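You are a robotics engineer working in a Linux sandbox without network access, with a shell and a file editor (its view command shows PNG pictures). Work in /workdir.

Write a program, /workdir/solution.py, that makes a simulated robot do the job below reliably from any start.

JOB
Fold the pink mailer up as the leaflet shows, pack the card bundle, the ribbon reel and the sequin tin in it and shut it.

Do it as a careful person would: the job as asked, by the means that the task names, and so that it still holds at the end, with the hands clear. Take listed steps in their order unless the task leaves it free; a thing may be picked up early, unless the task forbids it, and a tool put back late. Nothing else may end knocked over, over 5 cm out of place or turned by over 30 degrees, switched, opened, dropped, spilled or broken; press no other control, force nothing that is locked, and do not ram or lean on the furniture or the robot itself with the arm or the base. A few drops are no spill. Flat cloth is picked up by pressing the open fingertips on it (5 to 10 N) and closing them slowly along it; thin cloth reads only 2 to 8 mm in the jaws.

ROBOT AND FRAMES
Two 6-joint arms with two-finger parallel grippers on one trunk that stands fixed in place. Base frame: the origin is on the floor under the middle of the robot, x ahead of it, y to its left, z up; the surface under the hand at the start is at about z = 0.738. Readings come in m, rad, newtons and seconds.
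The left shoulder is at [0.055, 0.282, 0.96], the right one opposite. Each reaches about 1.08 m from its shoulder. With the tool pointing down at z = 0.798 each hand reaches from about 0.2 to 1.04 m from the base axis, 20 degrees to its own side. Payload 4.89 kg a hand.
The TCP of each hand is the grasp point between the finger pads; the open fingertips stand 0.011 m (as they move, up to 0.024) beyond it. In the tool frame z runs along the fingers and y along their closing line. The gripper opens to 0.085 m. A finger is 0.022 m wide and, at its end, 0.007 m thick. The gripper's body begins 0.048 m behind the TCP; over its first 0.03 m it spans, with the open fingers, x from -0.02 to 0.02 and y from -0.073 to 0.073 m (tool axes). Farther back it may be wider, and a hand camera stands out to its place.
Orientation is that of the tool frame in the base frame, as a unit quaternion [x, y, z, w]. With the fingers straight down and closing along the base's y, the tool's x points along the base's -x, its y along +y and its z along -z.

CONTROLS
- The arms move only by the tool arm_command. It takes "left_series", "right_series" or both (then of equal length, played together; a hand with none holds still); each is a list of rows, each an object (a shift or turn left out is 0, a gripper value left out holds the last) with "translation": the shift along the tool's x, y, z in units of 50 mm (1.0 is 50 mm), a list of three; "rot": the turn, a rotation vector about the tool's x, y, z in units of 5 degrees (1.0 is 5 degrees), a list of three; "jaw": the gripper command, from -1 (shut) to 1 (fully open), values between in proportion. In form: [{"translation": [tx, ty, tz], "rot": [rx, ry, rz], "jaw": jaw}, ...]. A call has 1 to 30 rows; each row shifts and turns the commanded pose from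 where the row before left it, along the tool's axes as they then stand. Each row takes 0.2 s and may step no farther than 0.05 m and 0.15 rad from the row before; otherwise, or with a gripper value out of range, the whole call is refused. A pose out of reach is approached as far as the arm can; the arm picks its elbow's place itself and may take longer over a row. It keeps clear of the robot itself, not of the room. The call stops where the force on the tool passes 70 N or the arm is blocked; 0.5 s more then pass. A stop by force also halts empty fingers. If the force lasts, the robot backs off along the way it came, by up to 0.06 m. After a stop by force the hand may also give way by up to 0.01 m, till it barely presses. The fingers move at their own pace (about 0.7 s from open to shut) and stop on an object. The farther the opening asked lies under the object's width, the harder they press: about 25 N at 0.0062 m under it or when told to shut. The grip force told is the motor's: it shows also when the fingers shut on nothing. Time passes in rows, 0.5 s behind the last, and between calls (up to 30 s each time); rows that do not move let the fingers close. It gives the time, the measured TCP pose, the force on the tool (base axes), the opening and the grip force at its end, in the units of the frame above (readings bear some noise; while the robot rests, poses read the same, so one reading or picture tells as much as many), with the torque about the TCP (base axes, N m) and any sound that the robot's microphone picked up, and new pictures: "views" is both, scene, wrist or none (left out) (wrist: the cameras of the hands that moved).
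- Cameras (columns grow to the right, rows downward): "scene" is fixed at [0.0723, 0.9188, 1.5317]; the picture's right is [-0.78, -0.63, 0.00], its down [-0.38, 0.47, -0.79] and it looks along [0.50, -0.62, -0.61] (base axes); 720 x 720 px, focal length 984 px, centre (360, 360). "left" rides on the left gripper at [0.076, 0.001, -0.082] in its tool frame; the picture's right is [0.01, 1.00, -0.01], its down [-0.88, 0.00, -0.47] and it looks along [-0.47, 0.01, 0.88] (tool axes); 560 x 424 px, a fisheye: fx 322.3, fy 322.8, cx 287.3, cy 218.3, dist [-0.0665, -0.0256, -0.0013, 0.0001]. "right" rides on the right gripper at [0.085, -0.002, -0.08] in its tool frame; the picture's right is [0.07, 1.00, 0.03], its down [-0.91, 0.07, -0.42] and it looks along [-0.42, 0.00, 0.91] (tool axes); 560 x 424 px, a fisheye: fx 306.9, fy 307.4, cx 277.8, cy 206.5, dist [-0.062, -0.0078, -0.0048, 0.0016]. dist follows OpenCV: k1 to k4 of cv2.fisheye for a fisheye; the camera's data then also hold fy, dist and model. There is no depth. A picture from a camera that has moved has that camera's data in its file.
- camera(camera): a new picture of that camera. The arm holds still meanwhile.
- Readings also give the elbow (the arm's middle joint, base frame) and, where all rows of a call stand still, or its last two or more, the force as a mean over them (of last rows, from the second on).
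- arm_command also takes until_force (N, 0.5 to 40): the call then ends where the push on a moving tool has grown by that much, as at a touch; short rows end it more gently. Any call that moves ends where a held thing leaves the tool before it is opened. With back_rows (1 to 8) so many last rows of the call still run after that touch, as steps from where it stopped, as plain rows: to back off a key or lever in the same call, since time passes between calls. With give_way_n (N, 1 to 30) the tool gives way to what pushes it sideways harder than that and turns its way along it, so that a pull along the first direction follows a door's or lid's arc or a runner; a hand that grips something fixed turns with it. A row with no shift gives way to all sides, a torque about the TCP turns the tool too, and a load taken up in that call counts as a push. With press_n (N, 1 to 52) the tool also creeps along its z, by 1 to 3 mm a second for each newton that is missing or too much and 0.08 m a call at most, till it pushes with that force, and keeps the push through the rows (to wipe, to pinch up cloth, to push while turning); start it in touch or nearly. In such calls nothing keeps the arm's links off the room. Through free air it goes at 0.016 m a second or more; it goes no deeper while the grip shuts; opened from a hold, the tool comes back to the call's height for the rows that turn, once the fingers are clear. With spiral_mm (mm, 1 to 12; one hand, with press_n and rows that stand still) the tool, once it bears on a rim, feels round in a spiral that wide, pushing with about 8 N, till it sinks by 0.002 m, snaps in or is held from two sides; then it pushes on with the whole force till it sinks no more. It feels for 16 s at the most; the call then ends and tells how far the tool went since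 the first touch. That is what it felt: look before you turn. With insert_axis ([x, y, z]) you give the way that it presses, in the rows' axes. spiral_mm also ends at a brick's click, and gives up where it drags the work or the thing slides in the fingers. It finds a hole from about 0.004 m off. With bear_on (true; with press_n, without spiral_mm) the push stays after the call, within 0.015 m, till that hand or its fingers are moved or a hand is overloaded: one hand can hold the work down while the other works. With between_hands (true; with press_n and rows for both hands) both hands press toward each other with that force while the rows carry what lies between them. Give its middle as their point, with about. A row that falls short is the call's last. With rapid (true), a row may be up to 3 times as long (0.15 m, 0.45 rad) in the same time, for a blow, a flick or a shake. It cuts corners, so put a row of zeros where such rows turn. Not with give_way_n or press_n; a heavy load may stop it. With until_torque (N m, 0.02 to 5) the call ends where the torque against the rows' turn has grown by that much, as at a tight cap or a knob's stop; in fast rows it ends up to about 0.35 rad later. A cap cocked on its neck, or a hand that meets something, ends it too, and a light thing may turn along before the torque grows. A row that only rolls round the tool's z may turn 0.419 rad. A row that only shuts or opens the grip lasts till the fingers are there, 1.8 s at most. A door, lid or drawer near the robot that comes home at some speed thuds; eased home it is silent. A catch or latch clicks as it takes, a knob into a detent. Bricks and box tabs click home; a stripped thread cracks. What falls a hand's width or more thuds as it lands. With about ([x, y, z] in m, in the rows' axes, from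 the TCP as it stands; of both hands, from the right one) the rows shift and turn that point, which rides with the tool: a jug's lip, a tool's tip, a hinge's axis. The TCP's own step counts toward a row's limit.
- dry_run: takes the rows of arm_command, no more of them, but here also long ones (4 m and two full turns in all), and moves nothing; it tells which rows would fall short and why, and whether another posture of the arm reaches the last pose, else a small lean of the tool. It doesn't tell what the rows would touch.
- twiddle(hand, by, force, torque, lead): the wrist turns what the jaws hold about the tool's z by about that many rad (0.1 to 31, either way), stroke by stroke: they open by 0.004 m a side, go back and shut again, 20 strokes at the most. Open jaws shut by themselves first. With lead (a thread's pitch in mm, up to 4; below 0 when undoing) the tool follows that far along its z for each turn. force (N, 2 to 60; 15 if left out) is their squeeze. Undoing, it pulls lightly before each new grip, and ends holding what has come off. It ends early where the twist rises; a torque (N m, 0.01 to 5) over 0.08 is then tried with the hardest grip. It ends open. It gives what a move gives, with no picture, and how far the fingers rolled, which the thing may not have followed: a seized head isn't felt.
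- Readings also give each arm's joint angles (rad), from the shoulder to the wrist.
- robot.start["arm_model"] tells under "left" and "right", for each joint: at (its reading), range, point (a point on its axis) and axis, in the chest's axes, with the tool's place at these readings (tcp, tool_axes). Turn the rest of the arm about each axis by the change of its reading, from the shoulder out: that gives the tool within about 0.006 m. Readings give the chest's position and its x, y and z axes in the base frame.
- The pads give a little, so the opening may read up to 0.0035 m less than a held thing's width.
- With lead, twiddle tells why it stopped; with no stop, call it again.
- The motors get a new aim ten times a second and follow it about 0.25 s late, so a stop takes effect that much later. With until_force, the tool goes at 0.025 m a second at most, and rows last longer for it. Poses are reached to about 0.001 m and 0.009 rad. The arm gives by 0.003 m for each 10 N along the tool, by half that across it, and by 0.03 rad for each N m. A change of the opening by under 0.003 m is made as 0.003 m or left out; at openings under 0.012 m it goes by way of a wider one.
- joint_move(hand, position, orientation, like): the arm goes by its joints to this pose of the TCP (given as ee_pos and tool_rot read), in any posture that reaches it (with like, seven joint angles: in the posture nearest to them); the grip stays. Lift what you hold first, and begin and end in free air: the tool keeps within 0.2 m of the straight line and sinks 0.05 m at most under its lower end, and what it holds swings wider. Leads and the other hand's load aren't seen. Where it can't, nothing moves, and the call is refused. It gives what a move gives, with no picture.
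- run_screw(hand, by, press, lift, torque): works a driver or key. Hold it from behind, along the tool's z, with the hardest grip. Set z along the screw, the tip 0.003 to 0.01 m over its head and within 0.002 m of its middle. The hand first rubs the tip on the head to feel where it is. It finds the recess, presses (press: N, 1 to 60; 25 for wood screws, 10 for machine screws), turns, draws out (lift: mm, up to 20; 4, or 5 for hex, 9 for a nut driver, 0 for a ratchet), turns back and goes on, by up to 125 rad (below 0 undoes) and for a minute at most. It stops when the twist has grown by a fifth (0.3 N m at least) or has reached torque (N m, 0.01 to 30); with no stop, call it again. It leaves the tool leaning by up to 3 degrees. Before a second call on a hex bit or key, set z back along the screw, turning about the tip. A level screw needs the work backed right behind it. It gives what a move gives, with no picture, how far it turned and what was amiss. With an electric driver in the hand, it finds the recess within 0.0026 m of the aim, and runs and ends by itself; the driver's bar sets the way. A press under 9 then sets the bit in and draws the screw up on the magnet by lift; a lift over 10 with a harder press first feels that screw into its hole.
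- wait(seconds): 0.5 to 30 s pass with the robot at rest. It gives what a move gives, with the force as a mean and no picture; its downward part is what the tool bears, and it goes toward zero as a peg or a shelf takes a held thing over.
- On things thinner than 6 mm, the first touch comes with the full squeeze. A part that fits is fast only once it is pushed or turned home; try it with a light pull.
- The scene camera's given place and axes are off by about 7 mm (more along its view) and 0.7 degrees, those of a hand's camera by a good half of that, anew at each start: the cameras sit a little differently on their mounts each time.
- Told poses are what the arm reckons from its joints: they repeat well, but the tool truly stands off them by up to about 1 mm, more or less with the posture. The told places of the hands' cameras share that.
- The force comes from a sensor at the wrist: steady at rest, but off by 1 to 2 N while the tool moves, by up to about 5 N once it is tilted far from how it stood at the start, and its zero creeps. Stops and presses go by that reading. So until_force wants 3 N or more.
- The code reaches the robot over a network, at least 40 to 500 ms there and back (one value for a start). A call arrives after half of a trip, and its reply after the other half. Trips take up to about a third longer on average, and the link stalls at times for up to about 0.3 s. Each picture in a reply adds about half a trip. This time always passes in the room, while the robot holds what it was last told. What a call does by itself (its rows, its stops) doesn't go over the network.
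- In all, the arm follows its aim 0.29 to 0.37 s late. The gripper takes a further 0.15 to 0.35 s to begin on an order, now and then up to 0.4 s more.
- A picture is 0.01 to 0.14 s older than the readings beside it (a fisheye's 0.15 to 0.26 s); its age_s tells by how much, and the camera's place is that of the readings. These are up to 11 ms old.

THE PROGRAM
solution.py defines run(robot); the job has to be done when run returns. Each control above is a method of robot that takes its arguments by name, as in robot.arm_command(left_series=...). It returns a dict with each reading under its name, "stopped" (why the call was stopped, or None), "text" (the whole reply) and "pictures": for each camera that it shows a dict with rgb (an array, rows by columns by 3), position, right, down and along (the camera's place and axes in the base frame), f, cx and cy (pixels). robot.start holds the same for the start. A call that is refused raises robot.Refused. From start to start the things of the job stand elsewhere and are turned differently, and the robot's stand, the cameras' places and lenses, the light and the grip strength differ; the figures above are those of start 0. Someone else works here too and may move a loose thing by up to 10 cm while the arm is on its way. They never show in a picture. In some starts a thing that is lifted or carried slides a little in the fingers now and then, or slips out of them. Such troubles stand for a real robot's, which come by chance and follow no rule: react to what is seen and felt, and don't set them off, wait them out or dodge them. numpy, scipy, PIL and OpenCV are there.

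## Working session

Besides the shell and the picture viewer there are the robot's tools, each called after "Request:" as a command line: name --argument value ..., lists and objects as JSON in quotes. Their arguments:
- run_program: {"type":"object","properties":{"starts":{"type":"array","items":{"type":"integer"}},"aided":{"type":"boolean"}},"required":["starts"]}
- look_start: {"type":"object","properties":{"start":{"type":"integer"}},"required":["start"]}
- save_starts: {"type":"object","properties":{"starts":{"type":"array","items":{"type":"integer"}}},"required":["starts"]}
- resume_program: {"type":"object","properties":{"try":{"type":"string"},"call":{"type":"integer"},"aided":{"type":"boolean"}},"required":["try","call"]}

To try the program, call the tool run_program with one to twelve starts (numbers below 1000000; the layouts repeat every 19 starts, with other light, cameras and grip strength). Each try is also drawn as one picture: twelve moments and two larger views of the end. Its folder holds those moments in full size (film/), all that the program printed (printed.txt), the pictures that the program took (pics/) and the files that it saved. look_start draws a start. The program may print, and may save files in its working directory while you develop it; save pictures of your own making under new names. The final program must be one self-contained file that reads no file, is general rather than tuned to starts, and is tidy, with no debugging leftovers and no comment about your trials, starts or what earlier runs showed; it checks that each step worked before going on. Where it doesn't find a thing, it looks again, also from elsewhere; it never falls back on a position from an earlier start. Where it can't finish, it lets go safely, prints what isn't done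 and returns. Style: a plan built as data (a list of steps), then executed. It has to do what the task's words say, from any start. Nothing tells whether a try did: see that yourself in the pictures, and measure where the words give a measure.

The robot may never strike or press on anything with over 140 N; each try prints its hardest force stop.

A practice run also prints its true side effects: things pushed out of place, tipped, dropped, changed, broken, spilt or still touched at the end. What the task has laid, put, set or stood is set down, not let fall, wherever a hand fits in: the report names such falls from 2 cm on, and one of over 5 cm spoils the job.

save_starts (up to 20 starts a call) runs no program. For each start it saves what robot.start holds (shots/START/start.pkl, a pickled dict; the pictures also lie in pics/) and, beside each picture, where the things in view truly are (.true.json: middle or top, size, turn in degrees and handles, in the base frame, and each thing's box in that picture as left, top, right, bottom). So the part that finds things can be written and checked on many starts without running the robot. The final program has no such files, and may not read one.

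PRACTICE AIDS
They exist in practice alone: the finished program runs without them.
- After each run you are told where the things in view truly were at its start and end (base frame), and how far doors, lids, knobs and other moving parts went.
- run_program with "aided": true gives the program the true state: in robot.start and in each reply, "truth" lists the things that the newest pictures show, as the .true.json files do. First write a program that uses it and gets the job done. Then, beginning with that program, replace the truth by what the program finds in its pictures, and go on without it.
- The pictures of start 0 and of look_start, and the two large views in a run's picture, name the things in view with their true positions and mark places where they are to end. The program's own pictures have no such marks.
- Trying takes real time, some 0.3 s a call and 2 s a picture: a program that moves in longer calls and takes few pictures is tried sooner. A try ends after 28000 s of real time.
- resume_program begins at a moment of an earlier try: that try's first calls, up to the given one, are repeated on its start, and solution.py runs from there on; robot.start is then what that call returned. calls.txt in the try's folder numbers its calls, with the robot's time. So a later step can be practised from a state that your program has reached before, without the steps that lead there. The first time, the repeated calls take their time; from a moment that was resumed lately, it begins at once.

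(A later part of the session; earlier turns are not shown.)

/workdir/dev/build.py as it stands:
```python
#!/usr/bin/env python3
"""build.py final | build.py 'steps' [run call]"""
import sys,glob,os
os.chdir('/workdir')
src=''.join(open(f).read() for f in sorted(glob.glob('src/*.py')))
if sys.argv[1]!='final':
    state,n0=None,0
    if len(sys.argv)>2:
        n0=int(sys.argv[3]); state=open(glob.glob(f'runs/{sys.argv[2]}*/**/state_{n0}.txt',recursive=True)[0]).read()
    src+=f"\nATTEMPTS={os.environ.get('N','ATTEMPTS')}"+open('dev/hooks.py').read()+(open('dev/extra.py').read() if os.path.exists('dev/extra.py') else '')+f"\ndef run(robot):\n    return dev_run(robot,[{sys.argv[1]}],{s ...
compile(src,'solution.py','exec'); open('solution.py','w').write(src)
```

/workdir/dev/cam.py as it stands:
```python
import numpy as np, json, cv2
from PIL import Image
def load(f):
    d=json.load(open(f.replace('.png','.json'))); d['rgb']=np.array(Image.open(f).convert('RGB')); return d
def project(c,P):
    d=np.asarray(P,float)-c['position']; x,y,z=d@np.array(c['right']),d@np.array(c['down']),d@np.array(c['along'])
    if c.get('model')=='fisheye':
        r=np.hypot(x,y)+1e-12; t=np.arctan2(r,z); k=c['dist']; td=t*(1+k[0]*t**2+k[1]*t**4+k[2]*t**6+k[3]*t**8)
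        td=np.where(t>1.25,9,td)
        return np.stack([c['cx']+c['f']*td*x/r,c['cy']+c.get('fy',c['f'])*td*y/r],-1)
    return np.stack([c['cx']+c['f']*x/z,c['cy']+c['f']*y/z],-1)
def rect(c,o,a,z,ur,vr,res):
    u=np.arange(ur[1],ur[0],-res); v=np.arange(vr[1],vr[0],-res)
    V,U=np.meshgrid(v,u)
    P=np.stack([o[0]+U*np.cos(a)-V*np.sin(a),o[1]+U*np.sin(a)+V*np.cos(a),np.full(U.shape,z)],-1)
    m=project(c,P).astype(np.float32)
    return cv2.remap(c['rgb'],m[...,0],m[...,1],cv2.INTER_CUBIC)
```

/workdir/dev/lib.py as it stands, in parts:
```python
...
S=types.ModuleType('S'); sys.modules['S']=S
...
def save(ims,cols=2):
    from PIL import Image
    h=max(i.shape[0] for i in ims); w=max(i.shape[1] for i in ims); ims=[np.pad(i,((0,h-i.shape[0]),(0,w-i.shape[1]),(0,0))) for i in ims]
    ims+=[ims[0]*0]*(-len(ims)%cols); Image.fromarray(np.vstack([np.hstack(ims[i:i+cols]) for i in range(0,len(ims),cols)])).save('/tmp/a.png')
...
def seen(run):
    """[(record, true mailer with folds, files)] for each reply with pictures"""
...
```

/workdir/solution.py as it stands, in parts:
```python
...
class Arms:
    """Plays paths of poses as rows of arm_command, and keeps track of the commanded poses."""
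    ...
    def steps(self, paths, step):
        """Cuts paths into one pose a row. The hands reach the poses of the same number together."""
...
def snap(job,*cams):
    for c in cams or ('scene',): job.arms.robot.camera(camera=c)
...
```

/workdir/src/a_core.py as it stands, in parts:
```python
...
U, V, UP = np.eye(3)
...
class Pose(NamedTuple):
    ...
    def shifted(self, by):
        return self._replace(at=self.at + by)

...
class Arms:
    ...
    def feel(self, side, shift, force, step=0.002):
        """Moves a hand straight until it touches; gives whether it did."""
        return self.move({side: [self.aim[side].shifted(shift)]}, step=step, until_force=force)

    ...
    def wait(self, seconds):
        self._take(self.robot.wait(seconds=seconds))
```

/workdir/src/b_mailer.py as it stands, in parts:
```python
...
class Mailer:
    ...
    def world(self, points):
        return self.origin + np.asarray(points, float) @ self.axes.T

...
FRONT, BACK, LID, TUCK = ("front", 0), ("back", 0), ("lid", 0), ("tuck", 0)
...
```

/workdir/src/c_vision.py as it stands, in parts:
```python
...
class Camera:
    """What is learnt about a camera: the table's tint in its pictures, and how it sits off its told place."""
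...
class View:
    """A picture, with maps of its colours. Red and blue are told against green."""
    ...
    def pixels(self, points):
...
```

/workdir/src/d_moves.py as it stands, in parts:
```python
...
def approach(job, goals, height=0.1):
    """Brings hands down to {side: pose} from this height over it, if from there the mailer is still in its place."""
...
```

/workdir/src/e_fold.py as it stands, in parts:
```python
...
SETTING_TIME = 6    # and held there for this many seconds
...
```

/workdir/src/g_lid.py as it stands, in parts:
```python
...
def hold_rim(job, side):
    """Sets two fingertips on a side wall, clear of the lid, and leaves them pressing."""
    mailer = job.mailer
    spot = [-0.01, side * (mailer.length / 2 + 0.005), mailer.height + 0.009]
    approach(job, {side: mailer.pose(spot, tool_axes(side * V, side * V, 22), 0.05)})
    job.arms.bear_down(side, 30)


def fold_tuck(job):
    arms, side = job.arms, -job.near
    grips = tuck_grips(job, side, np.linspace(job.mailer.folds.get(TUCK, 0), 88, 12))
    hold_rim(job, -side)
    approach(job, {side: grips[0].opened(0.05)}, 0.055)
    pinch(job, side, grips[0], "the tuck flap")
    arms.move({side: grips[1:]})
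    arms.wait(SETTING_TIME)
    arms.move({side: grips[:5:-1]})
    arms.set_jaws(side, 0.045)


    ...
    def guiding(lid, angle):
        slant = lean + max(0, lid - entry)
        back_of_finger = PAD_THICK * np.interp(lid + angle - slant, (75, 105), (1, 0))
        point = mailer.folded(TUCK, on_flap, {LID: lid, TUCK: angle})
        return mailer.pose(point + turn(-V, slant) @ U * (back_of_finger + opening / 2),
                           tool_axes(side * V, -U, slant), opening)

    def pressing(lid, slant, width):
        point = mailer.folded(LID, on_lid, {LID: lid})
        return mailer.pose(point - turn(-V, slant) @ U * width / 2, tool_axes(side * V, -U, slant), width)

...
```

```bash
cd /workdir && cat dev/lib.py dev/mock.py; for f in r l c s v p; do echo "--- $f"; cat dev/$f; done; ls dev runs | head -120
```

```text
import os; os.environ["OPENBLAS_NUM_THREADS"]="1"
import sys,glob,json,types,pickle,numpy as np,cv2
sys.path.insert(0,'/workdir/dev')
import cam
S=types.ModuleType('S'); sys.modules['S']=S
exec(compile(''.join(open(f).read() for f in sorted(glob.glob('/workdir/src/*.py'))),'src','exec'),S.__dict__)
def truth(n):
    T={}
    for c in ['scene','left','right']:
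        for t in json.load(open(f'/workdir/shots/{n}/pics/000_{c}.true.json'))['things']: T[t['name'].replace('pink mailer','').strip()]=t
    return T
def true_mailer(n):
    T={}
    for k in (n%19,n%19+19,n): T.update(truth(k))
    m=T['']; a=m['yaw']+90
    for p,q in (('right wall top','left wall top'),('right outer wall','left outer wall')):
        if p in T and q in T: a=S.heading(np.subtract(T[q]['pivot'],T[p]['pivot']))-90; break
    H=2*np.linalg.norm(np.subtract(T['back wall']['centre'],T['back wall']['pivot']))
    Hs=[np.linalg.norm(np.subtract(T[sd+' wall top']['pivot'],T[sd+' outer wall']['pivot']))+0.0005 for sd in ('left','right') if sd+' wall top' in T and sd+' outer wall' in T]
    return S.Mailer(np.array(m['centre'])-[0,0,.0013],a,m['size'][0],m['size'][1],np.mean(Hs) if Hs else H)
def views(files,mounts=None):
    mounts=mounts if mounts is not None else {}
    return [S.View(cam.load(f),mounts.setdefault(f[:-4].split('_')[-1],mounts.get(f[:-4].split('_')[-1]) or S.Camera(cam.load(os.path.dirname(f)+'/000_'+f.split('_')[-1])))) for f in files],mounts
def top(v,m,ur,vr,res,z=0.0025):
    Vv,Uu=np.meshgrid(np.arange(vr[1],vr[0],-res),np.arange(ur[1],ur[0],-res))
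    p=v.pixels(m.world(np.stack([Uu,Vv,Uu*0+z],-1))).astype(np.float32)
    return cv2.remap(v.picture['rgb'],p[...,0],p[...,1],cv2.INTER_CUBIC)
def draw(v,m,k=2):
    im=cv2.resize(v.picture['rgb'],None,fx=k,fy=k,interpolation=cv2.INTER_CUBIC)
    for p in S.PANELS:
        o=m.world(m.folded(p,m.outline(p))); o=np.concatenate([np.linspace(a,b,8) for a,b in zip(o,np.roll(o,-1,0))])
        cv2.polylines(im,[(((v.pixels(o)+.5)*k-.5)*8).astype(np.int32)],True,(0,0,255),1,cv2.LINE_AA,3)
    for q in S.match_edges(m,v,.004)[1]: cv2.circle(im,tuple(int(x) for x in (q+.5)*k),1,(0,255,0),-1)
    return im
def save(ims,cols=2):
    from PIL import Image
    h=max(i.shape[0] for i in ims); w=max(i.shape[1] for i in ims); ims=[np.pad(i,((0,h-i.shape[0]),(0,w-i.shape[1]),(0,0))) for i in ims]
    ims+=[ims[0]*0]*(-len(ims)%cols); Image.fromarray(np.vstack([np.hstack(ims[i:i+cols]) for i in range(0,len(ims),cols)])).save('/tmp/a.png')
def diff(f,m): return f"d={np.round(m.local(f.origin)*1000,1)} yaw={f.yaw-m.yaw:.2f} LWH={np.round(1000*np.array([f.length-m.length,f.width-m.width,f.height-m.height]),1)}"
import base64,os
def seen(run):
    """[(record, true mailer with folds, files)] for each reply with pictures"""
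    d=glob.glob(f'/workdir/runs/{run}')[0]; out=[]; ids=sorted({f.split('_')[0] for f in os.listdir(d+'/pics')},key=int)
    names={S.FRONT:'front wall',S.BACK:'back wall',S.LID:'lid',S.TUCK:'tuck flap',**{(k,sd):h+' '+n for sd,h in S.HAND.items() for k,n in (('front ear','front ear'),('back ear','back ear'),('outer','outer wall'),('rim','wall top'),('inner','inner wall'),('wing','lid wing'))}}
    for i,l in enumerate(open(d+'/seen.txt')):
        r=pickle.loads(base64.b64decode(l)); T=r['T']; n=int(d.split('start')[1])%19; m=true_mailer(n); t=T['']; a=t['yaw']+90
        if 'right outer wall' in T and 'left outer wall' in T:
            b=S.heading(np.subtract(T['left outer wall']['pivot'],T['right outer wall']['pivot']))-90
            if abs(S.wrapped(b-a))<1: a+=S.wrapped(b-a)/2
        m.length,m.width=t['size'][:2]
        m.origin=np.array(t['centre'])-[0,0,.0013]; m.yaw=a; m.folds={p:T[k]['now'] for p,k in names.items() if k in T}
        out.append((r,m,sorted(glob.glob(f'{d}/pics/{ids[i+1]}_*.png'))))
    return out
if os.path.exists('/tmp/a.png'): os.remove('/tmp/a.png')
np.set_printoptions(suppress=True,linewidth=200)
def pmap(f,xs):
    return multiprocessing.Pool(2).map(f,xs,1)
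def errs(f,m): return [*(m.local(f.origin)*1000),S.wrapped(f.yaw-m.yaw),*(1000*np.array([f.length-m.length,f.width-m.width,f.height-m.height]))]
def surveyed(run):
    R=seen(run); vs,cams=views(sorted(glob.glob(f'/workdir/runs/{run}/pics/000_*.png')))
    f=S.search(S.Mailer(np.array([.6,0,.738]),0,.196,.121,.07),vs)
    vs=vs[:2]+views([x for r in R[:3] for x in r[2][:2]]+R[3][2],cams)[0]
    f,agree=S.fit_mailer(f,vs,(.025,.012,.005,.003),survey=True)
    return f,agree,vs,cams,R
def giftset():
    D=pickle.load(open('/workdir/dev/giftset.pkl','rb'))
    for d in D:
        d['m']=S.Mailer(**d['m'])
        for k,v in d['cams'].items(): c=S.Camera.__new__(S.Camera); vars(c).update(v); d['cams'][k]=c
    return D
def state(run,n=None):
    fs=sorted(glob.glob(f'/workdir/runs/{run}/state_*.txt'),key=lambda f:int(f.split('_')[-1][:-4]))
    ns={'Mailer':S.Mailer,'Gift':S.Gift,'Camera':S.Camera}; h=open('/workdir/dev/hooks.py').read(); exec(h[h.index('def thaw'):],ns)
    return ns['thaw'](pickle.loads(base64.b64decode(open(f'/workdir/runs/{run}/state_{n}.txt' if n else fs[0]).read())))
def model(r): return S.Mailer(**r['model'][2])
#!/usr/bin/env python3
"""Offline kinematic check of solution.py (dev build): reach, joint limits, arm-arm and arm-table clearance. No contact physics."""
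import os; os.environ['OPENBLAS_NUM_THREADS']='1'
import sys,pickle,json,numpy as np,importlib.util
from scipy.spatial.transform import Rotation as Rot
def rot(a,t):
    K=np.array([[0,-a[2],a[1]],[a[2],0,-a[0]],[-a[1],a[0],0]]); return np.eye(3)+np.sin(t)*K+(1-np.cos(t))*K@K
class Arm:
    def __init__(s,m,chest):
        k=[0,1,3,4,5,6]; s.q0=np.array(m['at'])[k]; s.q=s.q0.copy(); s.lim=np.array(m['range'])[k]; s.P=np.array(m['point'])[k]+chest
        s.A=np.array(m['axis'])[k]; s.A/=np.linalg.norm(s.A,axis=1)[:,None]; s.p0=np.array(m['tcp'])+chest; s.R0=Rot.from_matrix(np.array(m['tool_axes']).T).as_matrix(); s.p,s.R=s.p0,s.R0; s.o=0.085
    def fk(s,q):
        R=np.eye(3); t=np.zeros(3); P=[];A=[]
        for i in range(6):
            P.append(R@s.P[i]+t); A.append(R@s.A[i]); Q=rot(s.A[i],q[i]-s.q0[i]); t=t+R@(s.P[i]-Q@s.P[i]); R=R@Q
        return R@s.p0+t,R@s.R0,np.array(P),np.array(A)
    def solve(s):
        for it in range(25):
            p,R,P,A=s.fk(s.q); e=np.r_[s.p-p,0.3*Rot.from_matrix(s.R@R.T).as_rotvec()]
            if np.abs(e).max()<2e-4: break
            J=np.vstack([np.cross(A,p-P).T,0.3*A.T]); s.q=np.clip(s.q+np.clip(np.linalg.solve(J.T@J+1e-4*np.eye(6),J.T@e),-.2,.2),s.lim[:,0],s.lim[:,1])
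        S=[]
        def cap(a,b,r,n): S.extend([*(a+(b-a)*t),r] for t in np.linspace(0,1,n))
        off=(P[1]-P[0]); cap(P[0],P[1],.07,3); cap(P[0],P[0]-[0,0,.16],.075,2); cap(P[1],P[2]+off,.058,7); cap(P[2]+off,P[2],.06,3); cap(P[2],P[3],.045,8); cap(P[3]+(P[3]-P[4])*.15,P[4],.045,4); cap(P[4]+(P[4]-P[5])*.15,P[5],.045,3); cap(P[5]-R[:,2]*.015,p-R[:,2]*.1,.042,4)
        h=s.o/2
        for l in ([.085,0,-.085,.025],[-.045,0,-.115,.018],[0,.045,-.07,.022],[0,-.045,-.07,.022],[0,h+.015,-.035,.018],[0,-h-.015,-.035,.018],[0,h+.004,0,.011],[0,-h-.004,0,.011]): S.append([*(p+R@l[:3]),l[3]])
        s.S=np.array(S); return np.linalg.norm(e)
sys.path.insert(0,'/workdir/dev')
import lib,body
from lib import S
class Mock:
    class Refused(Exception): pass
    def __init__(s,n,collide=False):
        s.start=pickle.load(open(f'/workdir/shots/{n}/start.pkl','rb')); s.T={**lib.truth(n+19),**lib.truth(n)}; s.collide=collide
        s.arm={h:Arm(s.start['arm_model'][h],np.array(s.start['chest position'])) for h in ('left','right')}; s.t=0; s.held=0; s.w={}; s.k=0; s.rec=[]
    def where(s):
        f=sys._getframe(); s.travel=False
        while f.f_back.f_code.co_name!='play': s.travel|=f.f_code.co_name=='travel'; f=f.f_back
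        s.at=f'{s.step}:{f.f_lineno-f.f_code.co_firstlineno}'
    def worst(s,k,v):
        k=(s.step,k)
        if k not in s.w or v<s.w[k][0]: s.w[k]=(v,s.at)
    def reply(s,stopped=None,F=None):
        r={'stopped':stopped,'text':'click','time':s.t,'pictures':{}}; s.k+=1
        for h,a in s.arm.items():
            r[h+'_ee_pos']=a.p.copy(); r[h+'_tool_rot']=Rot.from_matrix(a.R).as_quat(); r[h+'_opening']=max(a.o,0.002); r[h+'_wrist_torque']=np.zeros(3)
            r[h+'_ft_force']=np.array([0,0,F]) if F else s.job.mailer.axes@[(3 if 'back' in s.step else -3)*(not s.travel),0,0]
        return r
    def wait(s,seconds): s.t+=seconds+.3; return s.reply()
    def camera(s,camera): s.t+=.4; return s.reply()
    def arm_command(s,**k):
        ser={h:k[h+'_series'] for h in s.arm if h+'_series' in k}; n=len(next(iter(ser.values()))); s.where(); m=s.job.mailer
        if 'until_force' in k: n=max(1,n-4 if 'pack' in s.step else n-6)
        for i in range(n):
            for h,rows in ser.items():
                a=s.arm[h]; r=rows[i]; d=np.array(r.get('translation',[0,0,0]))*.05; w=np.radians(5*np.array(r.get('rot',[0,0,0])))
                assert np.linalg.norm(d)<=.05 and np.linalg.norm(w)<=.15
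                a.p=a.p+a.R@d; a.R=a.R@Rot.from_rotvec(w).as_matrix()
                if 'jaw' in r: a.o=max((r['jaw']+1)*.0425,s.held)
            for h,a in s.arm.items():
                if h in ser or not hasattr(a,'S'):
                    sd=1 if h=='left' else -1; s.rec.append((s.at,sd,m.local(a.p),m.axes.T@a.R))
                    s.worst('ik'+h[0],-a.solve()*1000); s.worst('lim'+h[0],np.degrees(np.minimum(a.q-a.lim[:,0],a.lim[:,1]-a.q).min())); s.worst('sing'+h[0],np.degrees(min(a.q[4],np.pi-a.q[4])))
                    s.worst('table'+h[0],((a.S[8:-4,2]-a.S[8:-4,3]).min()-m.origin[2])*1000); s.worst('slack'+h[0],1000*s.job.arms.slack(sd,[S.Pose(a.p,a.R)]))
                    s.worst('armcard'+h[0],99 if 'place' in s.step and not s.travel else 1000*(m.distances(a.S[5:-12,:3])-a.S[5:-12,3]).min())
                    for nm in ('mug','spray bottle','succulent','leaflet')+(() if 'pack' in s.step or s.packed else (S.BUNDLE,S.REEL,S.TIN,'gift board')):
                        if nm in s.T:
                            t=s.T[nm]; P=a.S if nm in('mug','spray bottle','succulent','leaflet') else np.c_[a.p+body.cloud(int(a.o*1000))[0]@a.R.T,np.zeros(len(body.cloud(int(a.o*1000))[0]))]
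                            q=np.abs((P[:,:3]-t['centre'])@S.turn(S.UP,t['yaw']))-np.array(t['size'])/2
                            s.worst('thing'+nm[:4],1000*(np.linalg.norm(np.maximum(q,0),axis=1)-P[:,3]).min())
                    if s.collide:
                        for (part,panel),d in body.near(m,S.PANELS,a.p,a.R,a.o,None,.003).items():
                            if s.travel or part not in('pad',): s.worst(f'hit{s.at.split(":")[1]}{"T" if s.travel else "m"} {h[0]}.{part}-{body.pname(panel)}',d*1000)
            A,B=s.arm['left'].S,s.arm['right'].S
            G=np.linalg.norm(A[:,None,:3]-B[None,:,:3],axis=2)-A[:,None,3]-B[None,:,3]; at=s.at; s.at+='(%d/%d %d-%d)'%(i,n,*np.unravel_index(G.argmin(),G.shape)); s.worst('gap',G.min()*1000); s.at=at
        s.t+=n*.2+.8
        return s.reply('as much as was asked' if 'until_force' in k else None,k.get('press_n'))
TH={'ik':-1,'lim':8,'sing':20,'table':7,'gap':8,'slack':5,'armcard':12,'thing':15,'hit':3}
def play(a,collide=False,only=None):
    a=[float(x) for x in str(a).split(',')]; n=int(a[0]); m=Mock(n,collide); job=m.job=S.Job(S.Arms(m),lib.true_mailer(n)); m.packed=False; out=''
    if a[1:]: job.mailer.origin[:2]=a[1:3]; job.mailer.yaw=a[3]
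    for k in (S.BUNDLE,S.REEL,S.TIN): t=m.T[k]; job.gifts[k]=S.Gift(k,np.add(t['centre'],[0,0,t['size'][2]/2]),*t['size'][:2],t['yaw'] if k==S.BUNDLE else None)
    exec(open('/workdir/dev/mockpatch.py').read(),S.__dict__)
    for text,f,*args in S.PLAN:
        m.step=f.__name__.replace('raise_','').replace('_wall','').replace('fold_','')+''.join(str(x)[:2] for x in args); m.packed|='pack' in m.step
        m.held=job.gifts[args[0]].width-.001 if f is S.pack else 0
        was=(job.mailer.yaw,*job.mailer.origin)
        try: f(job,*args)
        except S.Failed as e: out+=f' FAILED {m.step} {e}'; break
        if 'place' in m.step and (job.mailer.yaw,*job.mailer.origin)!=was: out+=f' {m.step[-3:]}>({job.mailer.origin[0]:.2f},{job.mailer.origin[1]:.2f},{job.mailer.yaw:.0f})'
        if m.step==only: break
    last=None
    for (st,k),(v,at) in m.w.items():
        if v<next(t for p,t in TH.items() if k.startswith(p)):
            out+=(('\n   ' if collide else ' |')+st if st!=last else '')+f' {k}={v:.0f}'+('' if k[:3]=='hit' else '@'+at.split(':')[1]); last=st
    print(n,f't={m.t:.0f}',out,flush=True); return m
def one(a): play(a,'-c' in sys.argv,os.environ.get('ONLY'))
if __name__=='__main__':
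    multiprocessing.Pool(2).map(one,[a for a in sys.argv[1:] if a!='-c'] or range(19),1)
--- r
#!/bin/bash
# r [run]: failures and end state of each try of the newest run
r=${1:-$(ls /workdir/runs | tail -1 | cut -d_ -f1)}; for d in $(ls -dv /workdir/runs/${r}_*); do echo "# $(basename $d) (L$(( ${d##*start} % 19 ))) $(grep -h '^== end' $d/log.txt | sed -E 's/ (F|B|[LR](fe|be|o|t|i|w))=(8[6-9]|9[0-7])//g; s/== end//')"; grep -hE "^FAILED|Error" $d/log.txt | cut -c1-${2:-150}; done
--- l
#!/bin/bash
# l [start] [grep pattern] : log of the newest run of that start
d=$(ls -d /workdir/runs/*_start${1:-*} | tail -1); echo $d; grep -E "${2:-.}" $(find $d -name log.txt)
--- c
#!/bin/bash
# c start first last : log lines of these calls
/workdir/dev/l $1 | awk -v a=$2 -v b=$3 '$1+0>0{n=$1+0} n>=a&&n<=b' | grep -v "snap:" | sed -E '/^(==|TROUBLE)/s/ (F|B|[LR](fe|be|o|t|i|w))=(8[6-9]|9[0-7])//g; s/hand out of reach, approached as far as the arm can/OOR/' | cut -c1-${4:-170}
--- s
#!/bin/bash
# s [n]: last n lines of each log of the newest run
r=$(ls /workdir/runs | tail -1 | cut -d_ -f1); for d in $(ls -dv /workdir/runs/${r}_*); do echo "# $(basename $d)"; tail -${1:-3} $(find $d -name log.txt) | cut -c1-260; done
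--- v
#!/usr/bin/env python3
"""v run:n[cams] ... : montage of the pictures of these calls"""
import sys,re; sys.path.insert(0,'/workdir/dev')
from lib import *
ims=[]
for a in sys.argv[1:]:
    run,*ns=a.split(':'); run=sorted(glob.glob('/workdir/runs/'+(run+'*' if '_' in run else '*_start'+run)))[-1].split('/')[-1]; R={r['n']:f for r,m,f in seen(run)}
    for x in ns:
        n,c=re.match(r'(\d+)(\w*)',x).groups()
        for f in R[int(n)]:
            if f.split('_')[-1][0] in (c or 'lrs'): im=cam.load(f)['rgb']; ims.append(cv2.resize(im,None,fx=360/im.shape[0],fy=360/im.shape[0],interpolation=cv2.INTER_AREA))
save(ims,min(3,len(ims)))
--- p
#!/bin/bash
d=$(ls -d /workdir/runs/* | tail -1); /workdir/dev/m.py /tmp/a.png 3 ${2:-424} $(ls $d/pics/*.png | tail -${1:-3})
dev:
base0.py
base1.py
body.py
build.py
c
cam.py
e1.py
ed.py
geo.py
giftset.pkl
giftset.py
hooks.py
l
lib.py
m.py
mock.py
mockpatch.py
p
plot.py
r
s
t_gifts.py
t_locate.py
t_shape.py
t_survey.py
v

runs:
002_start4
003_start0
004_start0
005_start0
006_start0
007_start0
008_start0
009_start0
010_start0
012_start0
013_start0
014_start0
015_start0
016_start0
017_start0
018_start0
019_start0
020_start0
021_start0
022_start0
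023_start0
024_start0
025_start0
026_start0
027_start0
028_start0
029_start0
030_start0
031_start0
032_start0
033_start0
034_start0
035_start0
036_start0
037_start0
037_start1
037_start2
037_start3
037_start4
037_start5
037_start6
037_start7
037_start8
037_start9
038_start0
039_start0
040_start0
041_start0
042_start0
043_start0
044_start0
044_start11
044_start14
044_start6
045_start14
046_start20
046_start25
046_start26
046_start29
046_start32
046_start33
047_start26
048_start26
049_start20
049_start25
049_start29
049_start33
050_start20
050_start29
051_start29
052_start39
052_start40
052_start41
052_start42
053_start43
053_start44
053_start45
053_start46
053_start47
053_start48
053_start49
053_start50
```

```bash
cd /workdir && dev/c 43 196 222 200; dev/l 46 "" | tail -22 | cut -c1-200; cat dev/body.py
```

```text
196 approach:6 l o50.3; 
197 hold_rim:5 l F(-1,-2,26) e(1,0,-12) o53.2; 
198 approach:2 [l F(-2,-2,30)] r o50.3; 
199 approach:6 r o50.3; 
200 pinch:2 r o2.7; 
201 fold_tuck:6 r F(-4,-4,3) o3.2; lid=2 tuck=88
202 fold_tuck:7 l F(-1,-1,29) o53.6; r F(-3,-3,2) o2.7; 
203 fold_tuck:8 r o3.2; tuck=48
204 fold_tuck:9 r F(-2,-1,-0) o44.9; 
205 withdraw:7 l e(13,-34,-138) o50.3; r F(-2,-1,-1) e(34,72,-70) o44.9;  LEFT-TOOL
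206 withdraw:7 l o85.2; r o84.8; 
  seen 408 tuck flap=48/48
== shut_lid t=700 call=206 lid=2 tuck=48 |box(0,-1,2) y1 t0 card[4, -38, 12]t0 ribb[32, 45, 11]t0 sequ[-18, 33, 12]t0
207 approach:2 r o50.0; 
208 approach:6 r o50.0; 
209 hold_rim:5 r F(-3,-1,24) e(-0,0,-10) o52.4; 
210 approach:2 l o54.4; [r F(-4,-1,28)] 
211 approach:6 l o54.4; 
212 shut_lid:23 l F(-1,1,4) o54.7; lid=12 tuck=98
213 shut_lid:24 l F(-1,0,2) o54.7; lid=46
214 shut_lid:25 l F(-3,2,2) o55.3; lid=62 tuck=113
215 shut_lid:26 l F(-1,1,4) o55.9; tuck=111
216 shut_lid:27 l F(-0,1,3) o70.0; lid=83 tuck=64
217 shut_lid:28 l F(0,1,4) e(1,-1,15) o70.4; F=91 lid=86 tuck=52 touch
218 shut_lid:29 l F(1,1,4) e(-2,0,1) o70.4; r F(-3,-1,29) o53.6; 
219 shut_lid:30 l o69.5; lid=74 tuck=59
220 withdraw:7 l e(3,-0,-2) o85.2; r e(-1,3,-16) o85.2; lid=54
  seen 149 lid=56/54 tuck flap=58/60
FAILED shut_lid() call=220 the lid panel stands at only 56 degrees
== shut_lid t=745 call=220 lid=54 tuck=60 |box(2,0,2) y-0 t0 card[5, -38, 12]t0 ribb[32, 46, 11]t0 sequ[-17, 34, 12]t0
221 approach:2 r o50.3; 
222 approach:6 r o50.3; 
202 withdraw:7 l F(-1,1,2) e(11,-40,-144) o48.3; r e(13,112,-56) o44.8;  LEFT-TOOL
203 withdraw:7 l F(-0,1,3) o85.1; r o84.7; 
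  seen 508 tuck flap=51/50
== shut_lid t=627 call=203 F=89 B=89 tuck=50 Lfe=90 Lbe=90 Lo=90 Lt=94 Li=86 Lw=96 Rfe=90 Rbe=90 Ro=90 Rt=93 Ri=86 Rw=97 |box(1,0,1) y0 t0 card[7, -35, 11]t0 ribb[29, 42, 12]t0 sequ[-21, 34, 12]t0
204 approach:2 r o50.0; 
205 approach:6 r o50.0; 
206 hold_rim:5 r F(-5,-0,25) e(1,-0,-12) o52.2; 
207 hold_rim:5 r F(-3,1,28) o52.5; 
208 hold_rim:5 r F(-3,-0,30) o52.8; 
209 approach:2 l o52.5; [r F(-2,-1,30)] 
210 approach:6 l o52.5; 
211 shut_lid:23 l F(0,2,6) o52.8; B=91 lid=12 tuck=97
212 shut_lid:24 l F(-2,1,4) o52.8; lid=46
213 shut_lid:25 l F(-2,-0,5) o53.2; B=89 lid=60 tuck=113
214 shut_lid:26 l F(-2,1,6) e(-0,-0,2) o54.2; tuck=110
215 shut_lid:27 l F(1,1,5) o68.3; B=91 lid=83 tuck=96
216 shut_lid:28 l F(-0,1,6) e(1,-0,11) o68.3; lid=91 tuck=88 touch
217 shut_lid:29 l F(1,1,5) o68.9; r F(-3,-0,30) o52.8; 
218 shut_lid:30 l o67.9; 
219 withdraw:7 l F(-0,1,4) e(3,-1,-1) o84.7; r e(-1,5,-11) o84.7; 
  seen 387 lid=90/91 tuck flap=90/88
== end DONE t=668 real=976 call=219 F=89 B=91 lid=91 tuck=88 Lfe=90 Lbe=90 Lo=90 Lt=93 Li=86 Lw=96 Rfe=90 Rbe=90 Ro=90 Rt=93 Ri=86 Rw=97 |box(1,0,1) y-0 t0 card[8, -35, 11]t0 ribb[30, 42, 12]t0 sequ[-
"""Point cloud of the gripper in the tool frame, and distances to the mailer's panels."""
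import numpy as np, functools
def ring(poly,xs,step=.006):
    P=np.array(poly,float); out=[]
    for a,b in zip(P,np.roll(P,-1,0)):
        for t in np.arange(0,1,1/max(1,np.ceil(np.linalg.norm(b-a)/step))): out+=[[x,*(a+(b-a)*t)] for x in xs]
    return out
def bar(a,b,r):
    a,b=np.array(a),np.array(b); d=(b-a)/np.linalg.norm(b-a)*r; n=np.array([-d[1],d[0]]); return [a+n,b+n,b+.7*(n+d),b+d,b+.7*(d-n),b-n,a-n,a-d]
@functools.lru_cache(200)
def cloud(mm):
    h=mm/2000; jy=h+.0075; jz=.0609+np.sqrt(.0575**2-(jy-.0132)**2); tip=jz+.0445
    q=np.arctan2(.037,.044)-np.arctan2(jy-.0132,jz-.0609); c,s=np.cos(q),np.sin(q)
    D=(.0306+.0315*c+.0061*s,.0549+.0315*s-.0061*c); F=(jy+.018,jz-.0065)
    parts={'pad':ring([(h,tip),(h+.007,tip),(h+.010,tip-.02),(h+.014,tip-.037),(h,tip-.037)],(-.011,0,.011)),
     'heel':ring([(h+.002,tip-.04),(h+.015,tip-.04),(h+.030,tip-.046),(h+.032,tip-.052),(h+.026,tip-.058),(h+.003,tip-.05)],(-.0135,0,.0135))+ring(bar(F,D,.0065),(-.0135,0,.0135)),
     'link':ring(bar((.0132,.0609),(jy,jz),.006),(-.02,-.01,0,.01,.02))}
    for k in parts: p=np.array(parts[k]); parts[k]=np.vstack([p,p*[1,-1,1]])
    A=np.linspace(0,2*np.pi,28,endpoint=False)
    parts['body']=np.array([[rx*np.cos(a),ry*np.sin(a),z] for z,rx,ry in ((.075,.008,.01),(.075,.02,.03),(.07,.03,.04),(.06,.0375,.0425),(.045,.0375,.0425),(.03,.0375,.04),(.01,.0375,.0375),(-.01,.0375,.0375),(-.04,.04,.04),(-.07,.04,.04)) for a in A])
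    parts['plug']=np.array([[x,y,z] for x in (-.045,-.06) for y in (-.01,0,.01) for z in (.024,.012,0)])
    parts['cam']=np.array([[x,y,z] for x,z in ((.06,.055),(.075,.062),(.09,.064),(.105,.059),(.11,.04),(.1,.025),(.07,.02)) for y in (-.022,-.011,0,.011,.022)])
    names=np.concatenate([[k]*len(v) for k,v in parts.items()]); return np.vstack(list(parts.values()))-[0,0,.1385],names
def panel_dist(m,panel,local,folds=None):
    R,t=m.placing(panel,folds); p=(local-t)@R; C=m.outline(panel)[:,:2]; E=np.roll(C,-1,0)-C; N=np.stack([E[:,1],-E[:,0]],1); N/=np.linalg.norm(N,axis=1)[:,None]
    if ((C.mean(0)-C[0])@N[0])>0: N=-N
    out=(p[:,:2]@N.T-(C*N).sum(1)).max(1); dz=np.abs(p[:,2]-.00125)-.00125
    return np.where((out<0)&(dz<.002),out*(dz<0)+dz,np.hypot(np.maximum(out,0),np.maximum(dz,0)))
def near(m,panels,at,axes,opening,folds=None,limit=.006):
    P,names=cloud(int(round(opening*1000))); L=m.local(at+P@axes.T); out={}
    for panel in panels:
        d=panel_dist(m,panel,L,folds)
        for k in set(names[d<limit]): out[(str(k),panel)]=d[names==k].min()
    return out
def pname(p): return 'floor' if p is None else {1:'L',-1:'R',0:''}[p[1]]+p[0].replace(' ','')
```

```bash
cd /workdir && cat > dev/extra.py <<'EOF'

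def fine(job, every=2, cams=()):
    _move=Arms.move
    def move(self, paths, step=0.045, rest=0, views=None, carrying=False, **o):
        if step>0.0045 or o or rest: return _move(self,paths,step,rest,views,carrying,**o)
        st=self.steps(paths,step); n=max(map(len,st.values()))
        for i in range(0,n,every):
            _move(self,{s:p[i:i+every] for s,p in st.items()},step*1.05)
            if cams: snap(job,*cams)
    Arms.move=move
EOF
N=1 python3 dev/build.py '(shut_lid,)' 053_start43 206 && sed -i 's/^    return dev_run(robot,\[(shut_lid,)\]/    return dev_run(robot,[(lambda job:(fine(job,3,("scene",)),shut_lid(job)),)]/' solution.py && tail -2 solution.py | cut -c1-120
```

```text
def run(robot):
    return dev_run(robot,[(lambda job:(fine(job,3,("scene",)),shut_lid(job)),)],'gASVdRoAAAAAAAB9lCiMB2NhbWVyYXOUfZQojAV
```

Request:
resume_program --try "053_start43" --call 206 --aided true

```text
start 43: the program ran to its end; ended at 773 s after 36 calls; force stops 0; side effects: none; picture: runs/054_start43/film.png
truly, at the start (base frame, m): pink mailer middle [0.68, 0.247, 0.749], turned -62.0 degrees; card bundle middle [0.692, -0.067, 0.762], turned -132.0 degrees; pink mailer inside top [0.684, 0.249, 0.75], turned -62.0 degrees; ribbon reel middle [0.711, -0.169, 0.761], turned -129.0 degrees; sequin tin middle [0.747, -0.246, 0.762], turned 8.0 degrees; pink mailer left back ear middle [0.707, 0.401, 0.749], turned to 0.0 degrees (shut 90.0, open 0.0); gift board middle [0.715, -0.138, 0.75], turned 12.0 degrees; pink mailer left outer wall middle [0.616, 0.368, 0.749], turned to -0.0 degrees (shut 90.0, open 0.0); pink mailer left lid wing middle [0.796, 0.44, 0.749], turned to 0.0 degrees (shut 90.0, open 0.0); pink mailer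 back wall middle [0.766, 0.292, 0.749], turned to -0.0 degrees (shut 90.0, open 0.0); pink mailer left wall top middle [0.597, 0.403, 0.749], turned to 0.0 degrees (shut 90.0, open 0.0); pink mailer left inner wall middle [0.578, 0.438, 0.749], turned to 0.0 degrees (shut 90.0, open 0.0); pink mailer lid middle [0.85, 0.337, 0.749], turned to -0.0 degrees (shut 90.0, open 0.0); pink mailer left front ear middle [0.537, 0.311, 0.749], turned to -0.0 degrees (shut 90.0, open 0.0); pink mailer front wall middle [0.594, 0.201, 0.749], turned to 0.0 degrees (shut 90.0, open 0.0); spray bottle middle [0.979, -0.277, 0.882], turned 144.0 degrees
truly, at the end (base frame, m): pink mailer middle [0.682, 0.28, 0.749], turned -75.0 degrees; card bundle middle [0.696, 0.245, 0.759], turned -163.0 degrees; sequin tin middle [0.656, 0.308, 0.759], turned 5.0 degrees; pink mailer left lid wing middle [0.654, 0.361, 0.833], turned to 96.3 degrees (shut 90.0, open 0.0); pink mailer right lid wing middle [0.7, 0.196, 0.833], turned to 96.6 degrees (shut 90.0, open 0.0); pink mailer tuck flap middle [0.617, 0.262, 0.875], turned to 59.8 degrees (shut 90.0, open 0.0); pink mailer left wall top middle [0.657, 0.373, 0.822], turned to 93.0 degrees (shut 90.0, open 0.0); pink mailer right wall top middle [0.708, 0.186, 0.822], turned to 93.2 degrees (shut 90.0, open 0.0); pink mailer lid middle [0.693, 0.283, 0.856], turned to 54.4 degrees (shut 90.0, open 0.0); pink mailer left outer wall middle [0.656, 0.377, 0.786], turned to 89.7 degrees (shut 90.0, open 0.0); pink mailer right outer wall middle [0.709, 0.183, 0.786], turned to 89.7 degrees (shut 90.0, open 0.0); pink mailer front wall middle [0.625, 0.264, 0.785], turned to 90.8 degrees (shut 90.0, open 0.0); pink mailer back wall middle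 [0.74, 0.296, 0.786], turned to 91.0 degrees (shut 90.0, open 0.0); gift board middle [0.715, -0.138, 0.75], turned 12.0 degrees
truly, parts that move: pink mailer left back ear turns from 90 (shut) to 0 (open) degrees: 0 at the start, -1.4 to 151.9 on the way, 89.5 at the end; pink mailer left outer wall turns from 90 (shut) to 0 (open) degrees: -0 at the start, -0 to 94.8 on the way, 89.7 at the end; pink mailer left lid wing turns from 90 (shut) to 0 (open) degrees: 0 at the start, -0.6 to 163.4 on the way, 96.3 at the end; pink mailer back wall turns from 90 (shut) to 0 (open) degrees: -0 at the start, -0 to 135.5 on the way, 91 at the end; pink mailer left wall top turns from 90 (shut) to 0 (open) degrees: 0 at the start, 0 to 99.6 on the way, 93 at the end; pink mailer left inner wall turns from 90 (shut) to 0 (open) degrees: 0 at the start, 0 to 107.8 on the way, 86.4 at the end; pink mailer lid turns from 90 (shut) to 0 (open) degrees: -0 at the start, -8.5 to 86.4 on the way, 54.4 at the end; pink mailer left front ear turns from 90 (shut) to 0 (open) degrees: -0 at the start, -0 to 148.5 on the way, 89.6 at the end
Could not x: the mailer does not look as it should
```

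```bash
cd /workdir && dev/c 43 212 250 200; ls runs/054_start43/pics | tail -24 | tr '\n' ' '
```

```text
212 approach:2 l o54.4; [r F(-1,-0,29)] 
213 approach:6 l o54.4; 
214 shut_lid:23 l F(0,-1,4) e(0,1,2) o54.7; lid=12 tuck=96
215 shut_lid:24 l F(-2,-0,2) o54.7; lid=46
216 shut_lid:25 l F(-3,2,3) e(-2,1,1) o55.3; lid=50 tuck=110
218 shut_lid:25 l F(-2,1,2) e(-2,0,1) o54.7; lid=54 tuck=113
220 shut_lid:25 l F(-2,0,2) e(-2,1,1) o55.3; lid=58
222 shut_lid:25 l F(-3,2,2) o55.3; lid=60
224 shut_lid:26 l F(-1,1,4) o55.9; tuck=111
226 shut_lid:27 l F(2,-0,2) o70.4; lid=63 tuck=85
228 shut_lid:27 l F(1,0,3) o70.4; lid=71 tuck=74
230 shut_lid:27 l F(0,1,3) e(-0,1,2) o69.5; lid=79 tuck=66 LEFT-TOOL
231 shut_lid:27 l F(1,2,2) o69.5; 
234 shut_lid:27 l F(1,1,2) o69.5; lid=82
236 shut_lid:28 l F(0,2,3) e(1,-0,16) o69.5; F=91 lid=86 tuck=54 touch
237 shut_lid:29 l F(0,-0,4) o69.5; r F(-1,-0,29) o53.2; 
238 shut_lid:30 l o69.2; lid=73 tuck=59
239 withdraw:7 l e(-22,-182,-101) o69.2; r e(10,35,-142) o50.0; lid=54 LEFT-TOOL
240 withdraw:7 l o85.2; r o84.8; 
  seen 173 NONE
241 withdraw:7 l o85.2; r o84.8; |box(-4,-1,2) y-179 t0
  seen 239 NONE
242 withdraw:7 l o85.2; r o84.8; |box(-2,0,2) y-179 t0
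  seen 244 NONE
FAILED <lambda>() call=242 the mailer does not look as it should
== end GAVE UP t=773 real=116 call=242 lid=54 tuck=60 |box(-2,0,2) y-179 t0 card[-7, 38, 12]t0 ribb[-32, -47, 11]t0 sequ[17, -33, 12]t0
284_left.json 284_left.png 284_right.json 284_right.png 284_scene.json 284_scene.png 285_left.json 285_left.png 285_right.json 285_right.png 285_scene.json 285_scene.png 286_left.json 286_left.png 286_right.json 286_right.png 286_scene.json 286_scene.png 287_left.json 287_left.png 287_right.json 287_right.png 287_scene.json 287_scene.png 
```

```bash
cd /workdir && cat > dev/z <<'EOF'
#!/usr/bin/env python3
"""z run:n:n ... : scene pictures of these calls, cropped round the mailer"""
import sys,re; sys.path.insert(0,'/workdir/dev')
from lib import *
ims=[]; h=int(os.environ.get('H',130))
for a in sys.argv[1:]:
    run,*ns=a.split(':'); run=sorted(glob.glob('/workdir/runs/'+(run+'*' if '_' in run else '*_start'+run)))[-1].split('/')[-1]; R={r['n']:(m,f) for r,m,f in seen(run)}
    for x in ns:
        m,fs=R[int(x)]; p=cam.load([f for f in fs if 'scene' in f][0]); v=S.View(p,S.Camera(p)); c=v.pixels(m.world([0,0,.06])).astype(int)
        im=np.pad(p['rgb'],((h,h),(h,h),(0,0)))[c[1]:c[1]+2*h,c[0]:c[0]+2*h]; ims.append(cv2.resize(im,(380,380),interpolation=cv2.INTER_CUBIC))
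save(ims,min(3,len(ims)))
EOF
chmod +x dev/z; ls runs/054_start43/pics | head -8 | tr '\n' ' '; wc -l runs/054_start43/seen.txt; ls runs/054_start43/pics | cut -d_ -f1 | uniq | wc -l; dev/z 43:219:223:225:227:229:235
```

```text
251_left.json 251_left.png 251_right.json 251_right.png 251_scene.json 251_scene.png 252_right.json 252_right.png 16 runs/054_start43/seen.txt
17
```

View /tmp/a.png

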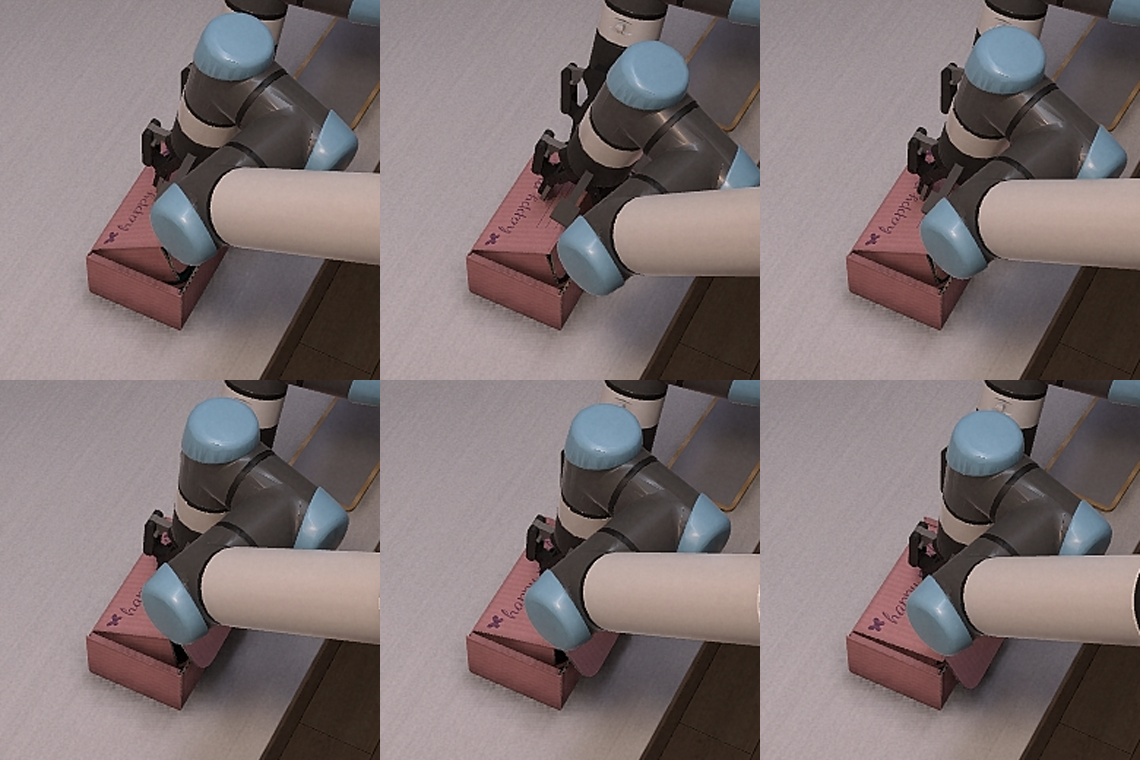

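```bash
cd /workdir && cat dev/ed.py; python3 - <<'EOF'
import sys; sys.path.insert(0,'dev')
from ed import *
s=open('src/g_lid.py').read()
i=s.index("    hold_rim(job, -side)\n    approach(job, {side: guiding")
s=s[:i]+'''    start = np.array([mailer.folds.get(LID, 0), mailer.folds[TUCK] - 3])
    bent = np.array([min(start[0] + 12, entry - 10), 100])
    hold_rim(job, -side)
    approach(job, {side: guiding(*(start - (0, 20)))}, 0.04)
    arms.move({side: [guiding(*way) for way in np.linspace(start, bent, 4)]}, step=0.006)
    arms.move({side: [guiding(*way) for way in np.linspace(bent, (entry - 10, 100), 6)[1:]]}, step=0.01)
    arms.move({side: [guiding(entry + past, tuck) for past in (-6, 0, 8)]}, step=0.004)
    arms.move({side: [pressing(entry + 11, 12, opening), pressing(entry + 19, 5, opening).shifted(mailer.axes @ U * -0.003)]},
              step=0.004)
    arms.move({side: [pressing(lid, 5, opening + 0.015) for lid in np.linspace(entry + 20, 86, 3)]}, step=0.004)
    arms.feel(side, -UP * 0.02, 10)
    arms.wait(SETTING_TIME)
    arms.move({side: [arms.aim[side].shifted(UP * 0.02)]}, step=0.005)
'''
open('src/g_lid.py','w').write(s)
EOF
N=1 python3 dev/build.py '*P(18)' 053_start43 206
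```

```text
def sub(f,a,b,n=1):
    f='/workdir/src/'+f+'.py' if '/' not in f else f
    s=open(f).read(); assert a in s,(f,a); open(f,'w').write(s.replace(a,b) if n==0 else s.replace(a,b,n))
def between(f,a,b,new):
    """replace from the start of a up to (not including) b; b=None: to the end"""
    f='/workdir/src/'+f+'.py' if '/' not in f else f
    s=open(f).read(); i=s.index(a); j=s.index(b,i+1) if b else len(s); open(f,'w').write(s[:i]+new+s[j:])
```

Request:
resume_program --try "053_start43" --call 206 --aided true

```text
start 43: the program ran to its end; ended at 746 s after 16 calls; force stops 0; side effects: none; picture: runs/055_start43/film.png
truly, at the start (base frame, m): pink mailer middle [0.68, 0.247, 0.749], turned -62.0 degrees; card bundle middle [0.692, -0.067, 0.762], turned -132.0 degrees; pink mailer inside top [0.684, 0.249, 0.75], turned -62.0 degrees; ribbon reel middle [0.711, -0.169, 0.761], turned -129.0 degrees; sequin tin middle [0.747, -0.246, 0.762], turned 8.0 degrees; pink mailer left back ear middle [0.707, 0.401, 0.749], turned to 0.0 degrees (shut 90.0, open 0.0); gift board middle [0.715, -0.138, 0.75], turned 12.0 degrees; pink mailer left outer wall middle [0.616, 0.368, 0.749], turned to -0.0 degrees (shut 90.0, open 0.0); pink mailer left lid wing middle [0.796, 0.44, 0.749], turned to 0.0 degrees (shut 90.0, open 0.0); pink mailer back wall middle [0.766, 0.292, 0.749], turned to -0.0 degrees (shut 90.0, open 0.0); pink mailer left wall top middle [0.597, 0.403, 0.749], turned to 0.0 degrees (shut 90.0, open 0.0); pink mailer left inner wall middle [0.578, 0.438, 0.749], turned to 0.0 degrees (shut 90.0, open 0.0); pink mailer lid middle [0.85, 0.337, 0.749], turned to -0.0 degrees (shut 90.0, open 0.0); pink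 mailer left front ear middle [0.537, 0.311, 0.749], turned to -0.0 degrees (shut 90.0, open 0.0); pink mailer front wall middle [0.594, 0.201, 0.749], turned to 0.0 degrees (shut 90.0, open 0.0); spray bottle middle [0.979, -0.277, 0.882], turned 144.0 degrees
truly, at the end (base frame, m): pink mailer right wall top middle [0.708, 0.186, 0.822], turned to 93.2 degrees (shut 90.0, open 0.0); pink mailer left wall top middle [0.656, 0.373, 0.822], turned to 93.0 degrees (shut 90.0, open 0.0); pink mailer right lid wing middle [0.706, 0.198, 0.792], turned to 96.7 degrees (shut 90.0, open 0.0); pink mailer right outer wall middle [0.709, 0.183, 0.786], turned to 89.6 degrees (shut 90.0, open 0.0); pink mailer right inner wall middle [0.707, 0.19, 0.786], turned to 86.2 degrees (shut 90.0, open 0.0); pink mailer left lid wing middle [0.66, 0.363, 0.792], turned to 96.3 degrees (shut 90.0, open 0.0); pink mailer left outer wall middle [0.655, 0.376, 0.786], turned to 89.6 degrees (shut 90.0, open 0.0); pink mailer left inner wall middle [0.657, 0.37, 0.786], turned to 86.4 degrees (shut 90.0, open 0.0); pink mailer lid middle [0.682, 0.28, 0.82], turned to 91.2 degrees (shut 90.0, open 0.0); pink mailer front wall middle [0.624, 0.263, 0.785], turned to 89.3 degrees (shut 90.0, open 0.0); pink mailer back wall middle [0.74, 0.296, 0.786], turned to 91.0 degrees (shut 90.0, open 0.0); gift board middle [0.715, -0.138, 0.75], turned 12.0 degrees
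truly, parts that move: pink mailer left back ear turns from 90 (shut) to 0 (open) degrees: 0 at the start, 0 to 0 on the way, 0 at the end; pink mailer left outer wall turns from 90 (shut) to 0 (open) degrees: -0 at the start, -0 to 89.6 on the way, 89.6 at the end; pink mailer left lid wing turns from 90 (shut) to 0 (open) degrees: 0 at the start, 0 to 96.4 on the way, 96.3 at the end; pink mailer back wall turns from 90 (shut) to 0 (open) degrees: -0 at the start, -0 to 91 on the way, 91 at the end; pink mailer left wall top turns from 90 (shut) to 0 (open) degrees: 0 at the start, 0 to 93.1 on the way, 93 at the end; pink mailer left inner wall turns from 90 (shut) to 0 (open) degrees: 0 at the start, 0 to 86.4 on the way, 86.4 at the end; pink mailer lid turns from 90 (shut) to 0 (open) degrees: -0 at the start, -0 to 91.2 on the way, 91.2 at the end; pink mailer left front ear turns from 90 (shut) to 0 (open) degrees: -0 at the start, -0 to 89.5 on the way, 89.5 at the end
```

```bash
cd /workdir && dev/c 43 213 250 200; N=1 python3 dev/build.py '*P(18)' 053_start43 220
```

```text
213 approach:6 l o54.4; 
214 shut_lid:25 l F(0,2,4) e(-0,-0,2) o54.7; lid=14 tuck=97
215 shut_lid:26 l F(-1,-0,2) o54.7; lid=44 tuck=99
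216 shut_lid:27 l F(-3,-0,2) o54.7; lid=62 tuck=113
217 shut_lid:28 l F(3,1,3) o54.7; lid=70 tuck=104
218 shut_lid:30 l F(1,2,3) o69.2; lid=82 tuck=97
219 shut_lid:31 l F(-0,1,4) e(1,-0,12) o69.2; lid=91 tuck=88 touch
220 shut_lid:32 l F(1,1,4) o69.5; r F(-2,0,30) o53.6; 
221 shut_lid:33 l e(-0,0,-2) o68.9; 
222 withdraw:7 l e(2,-0,-2) o85.2; r e(0,4,-16) o85.2; 
  seen 331 lid=93/91 tuck flap=90/88
== end DONE t=745 real=67 call=222 lid=91 tuck=88 |box(1,-0,2) y0 t0 card[5, -38, 12]t0 ribb[32, 46, 11]t0 sequ[-18, 34, 12]t0
```

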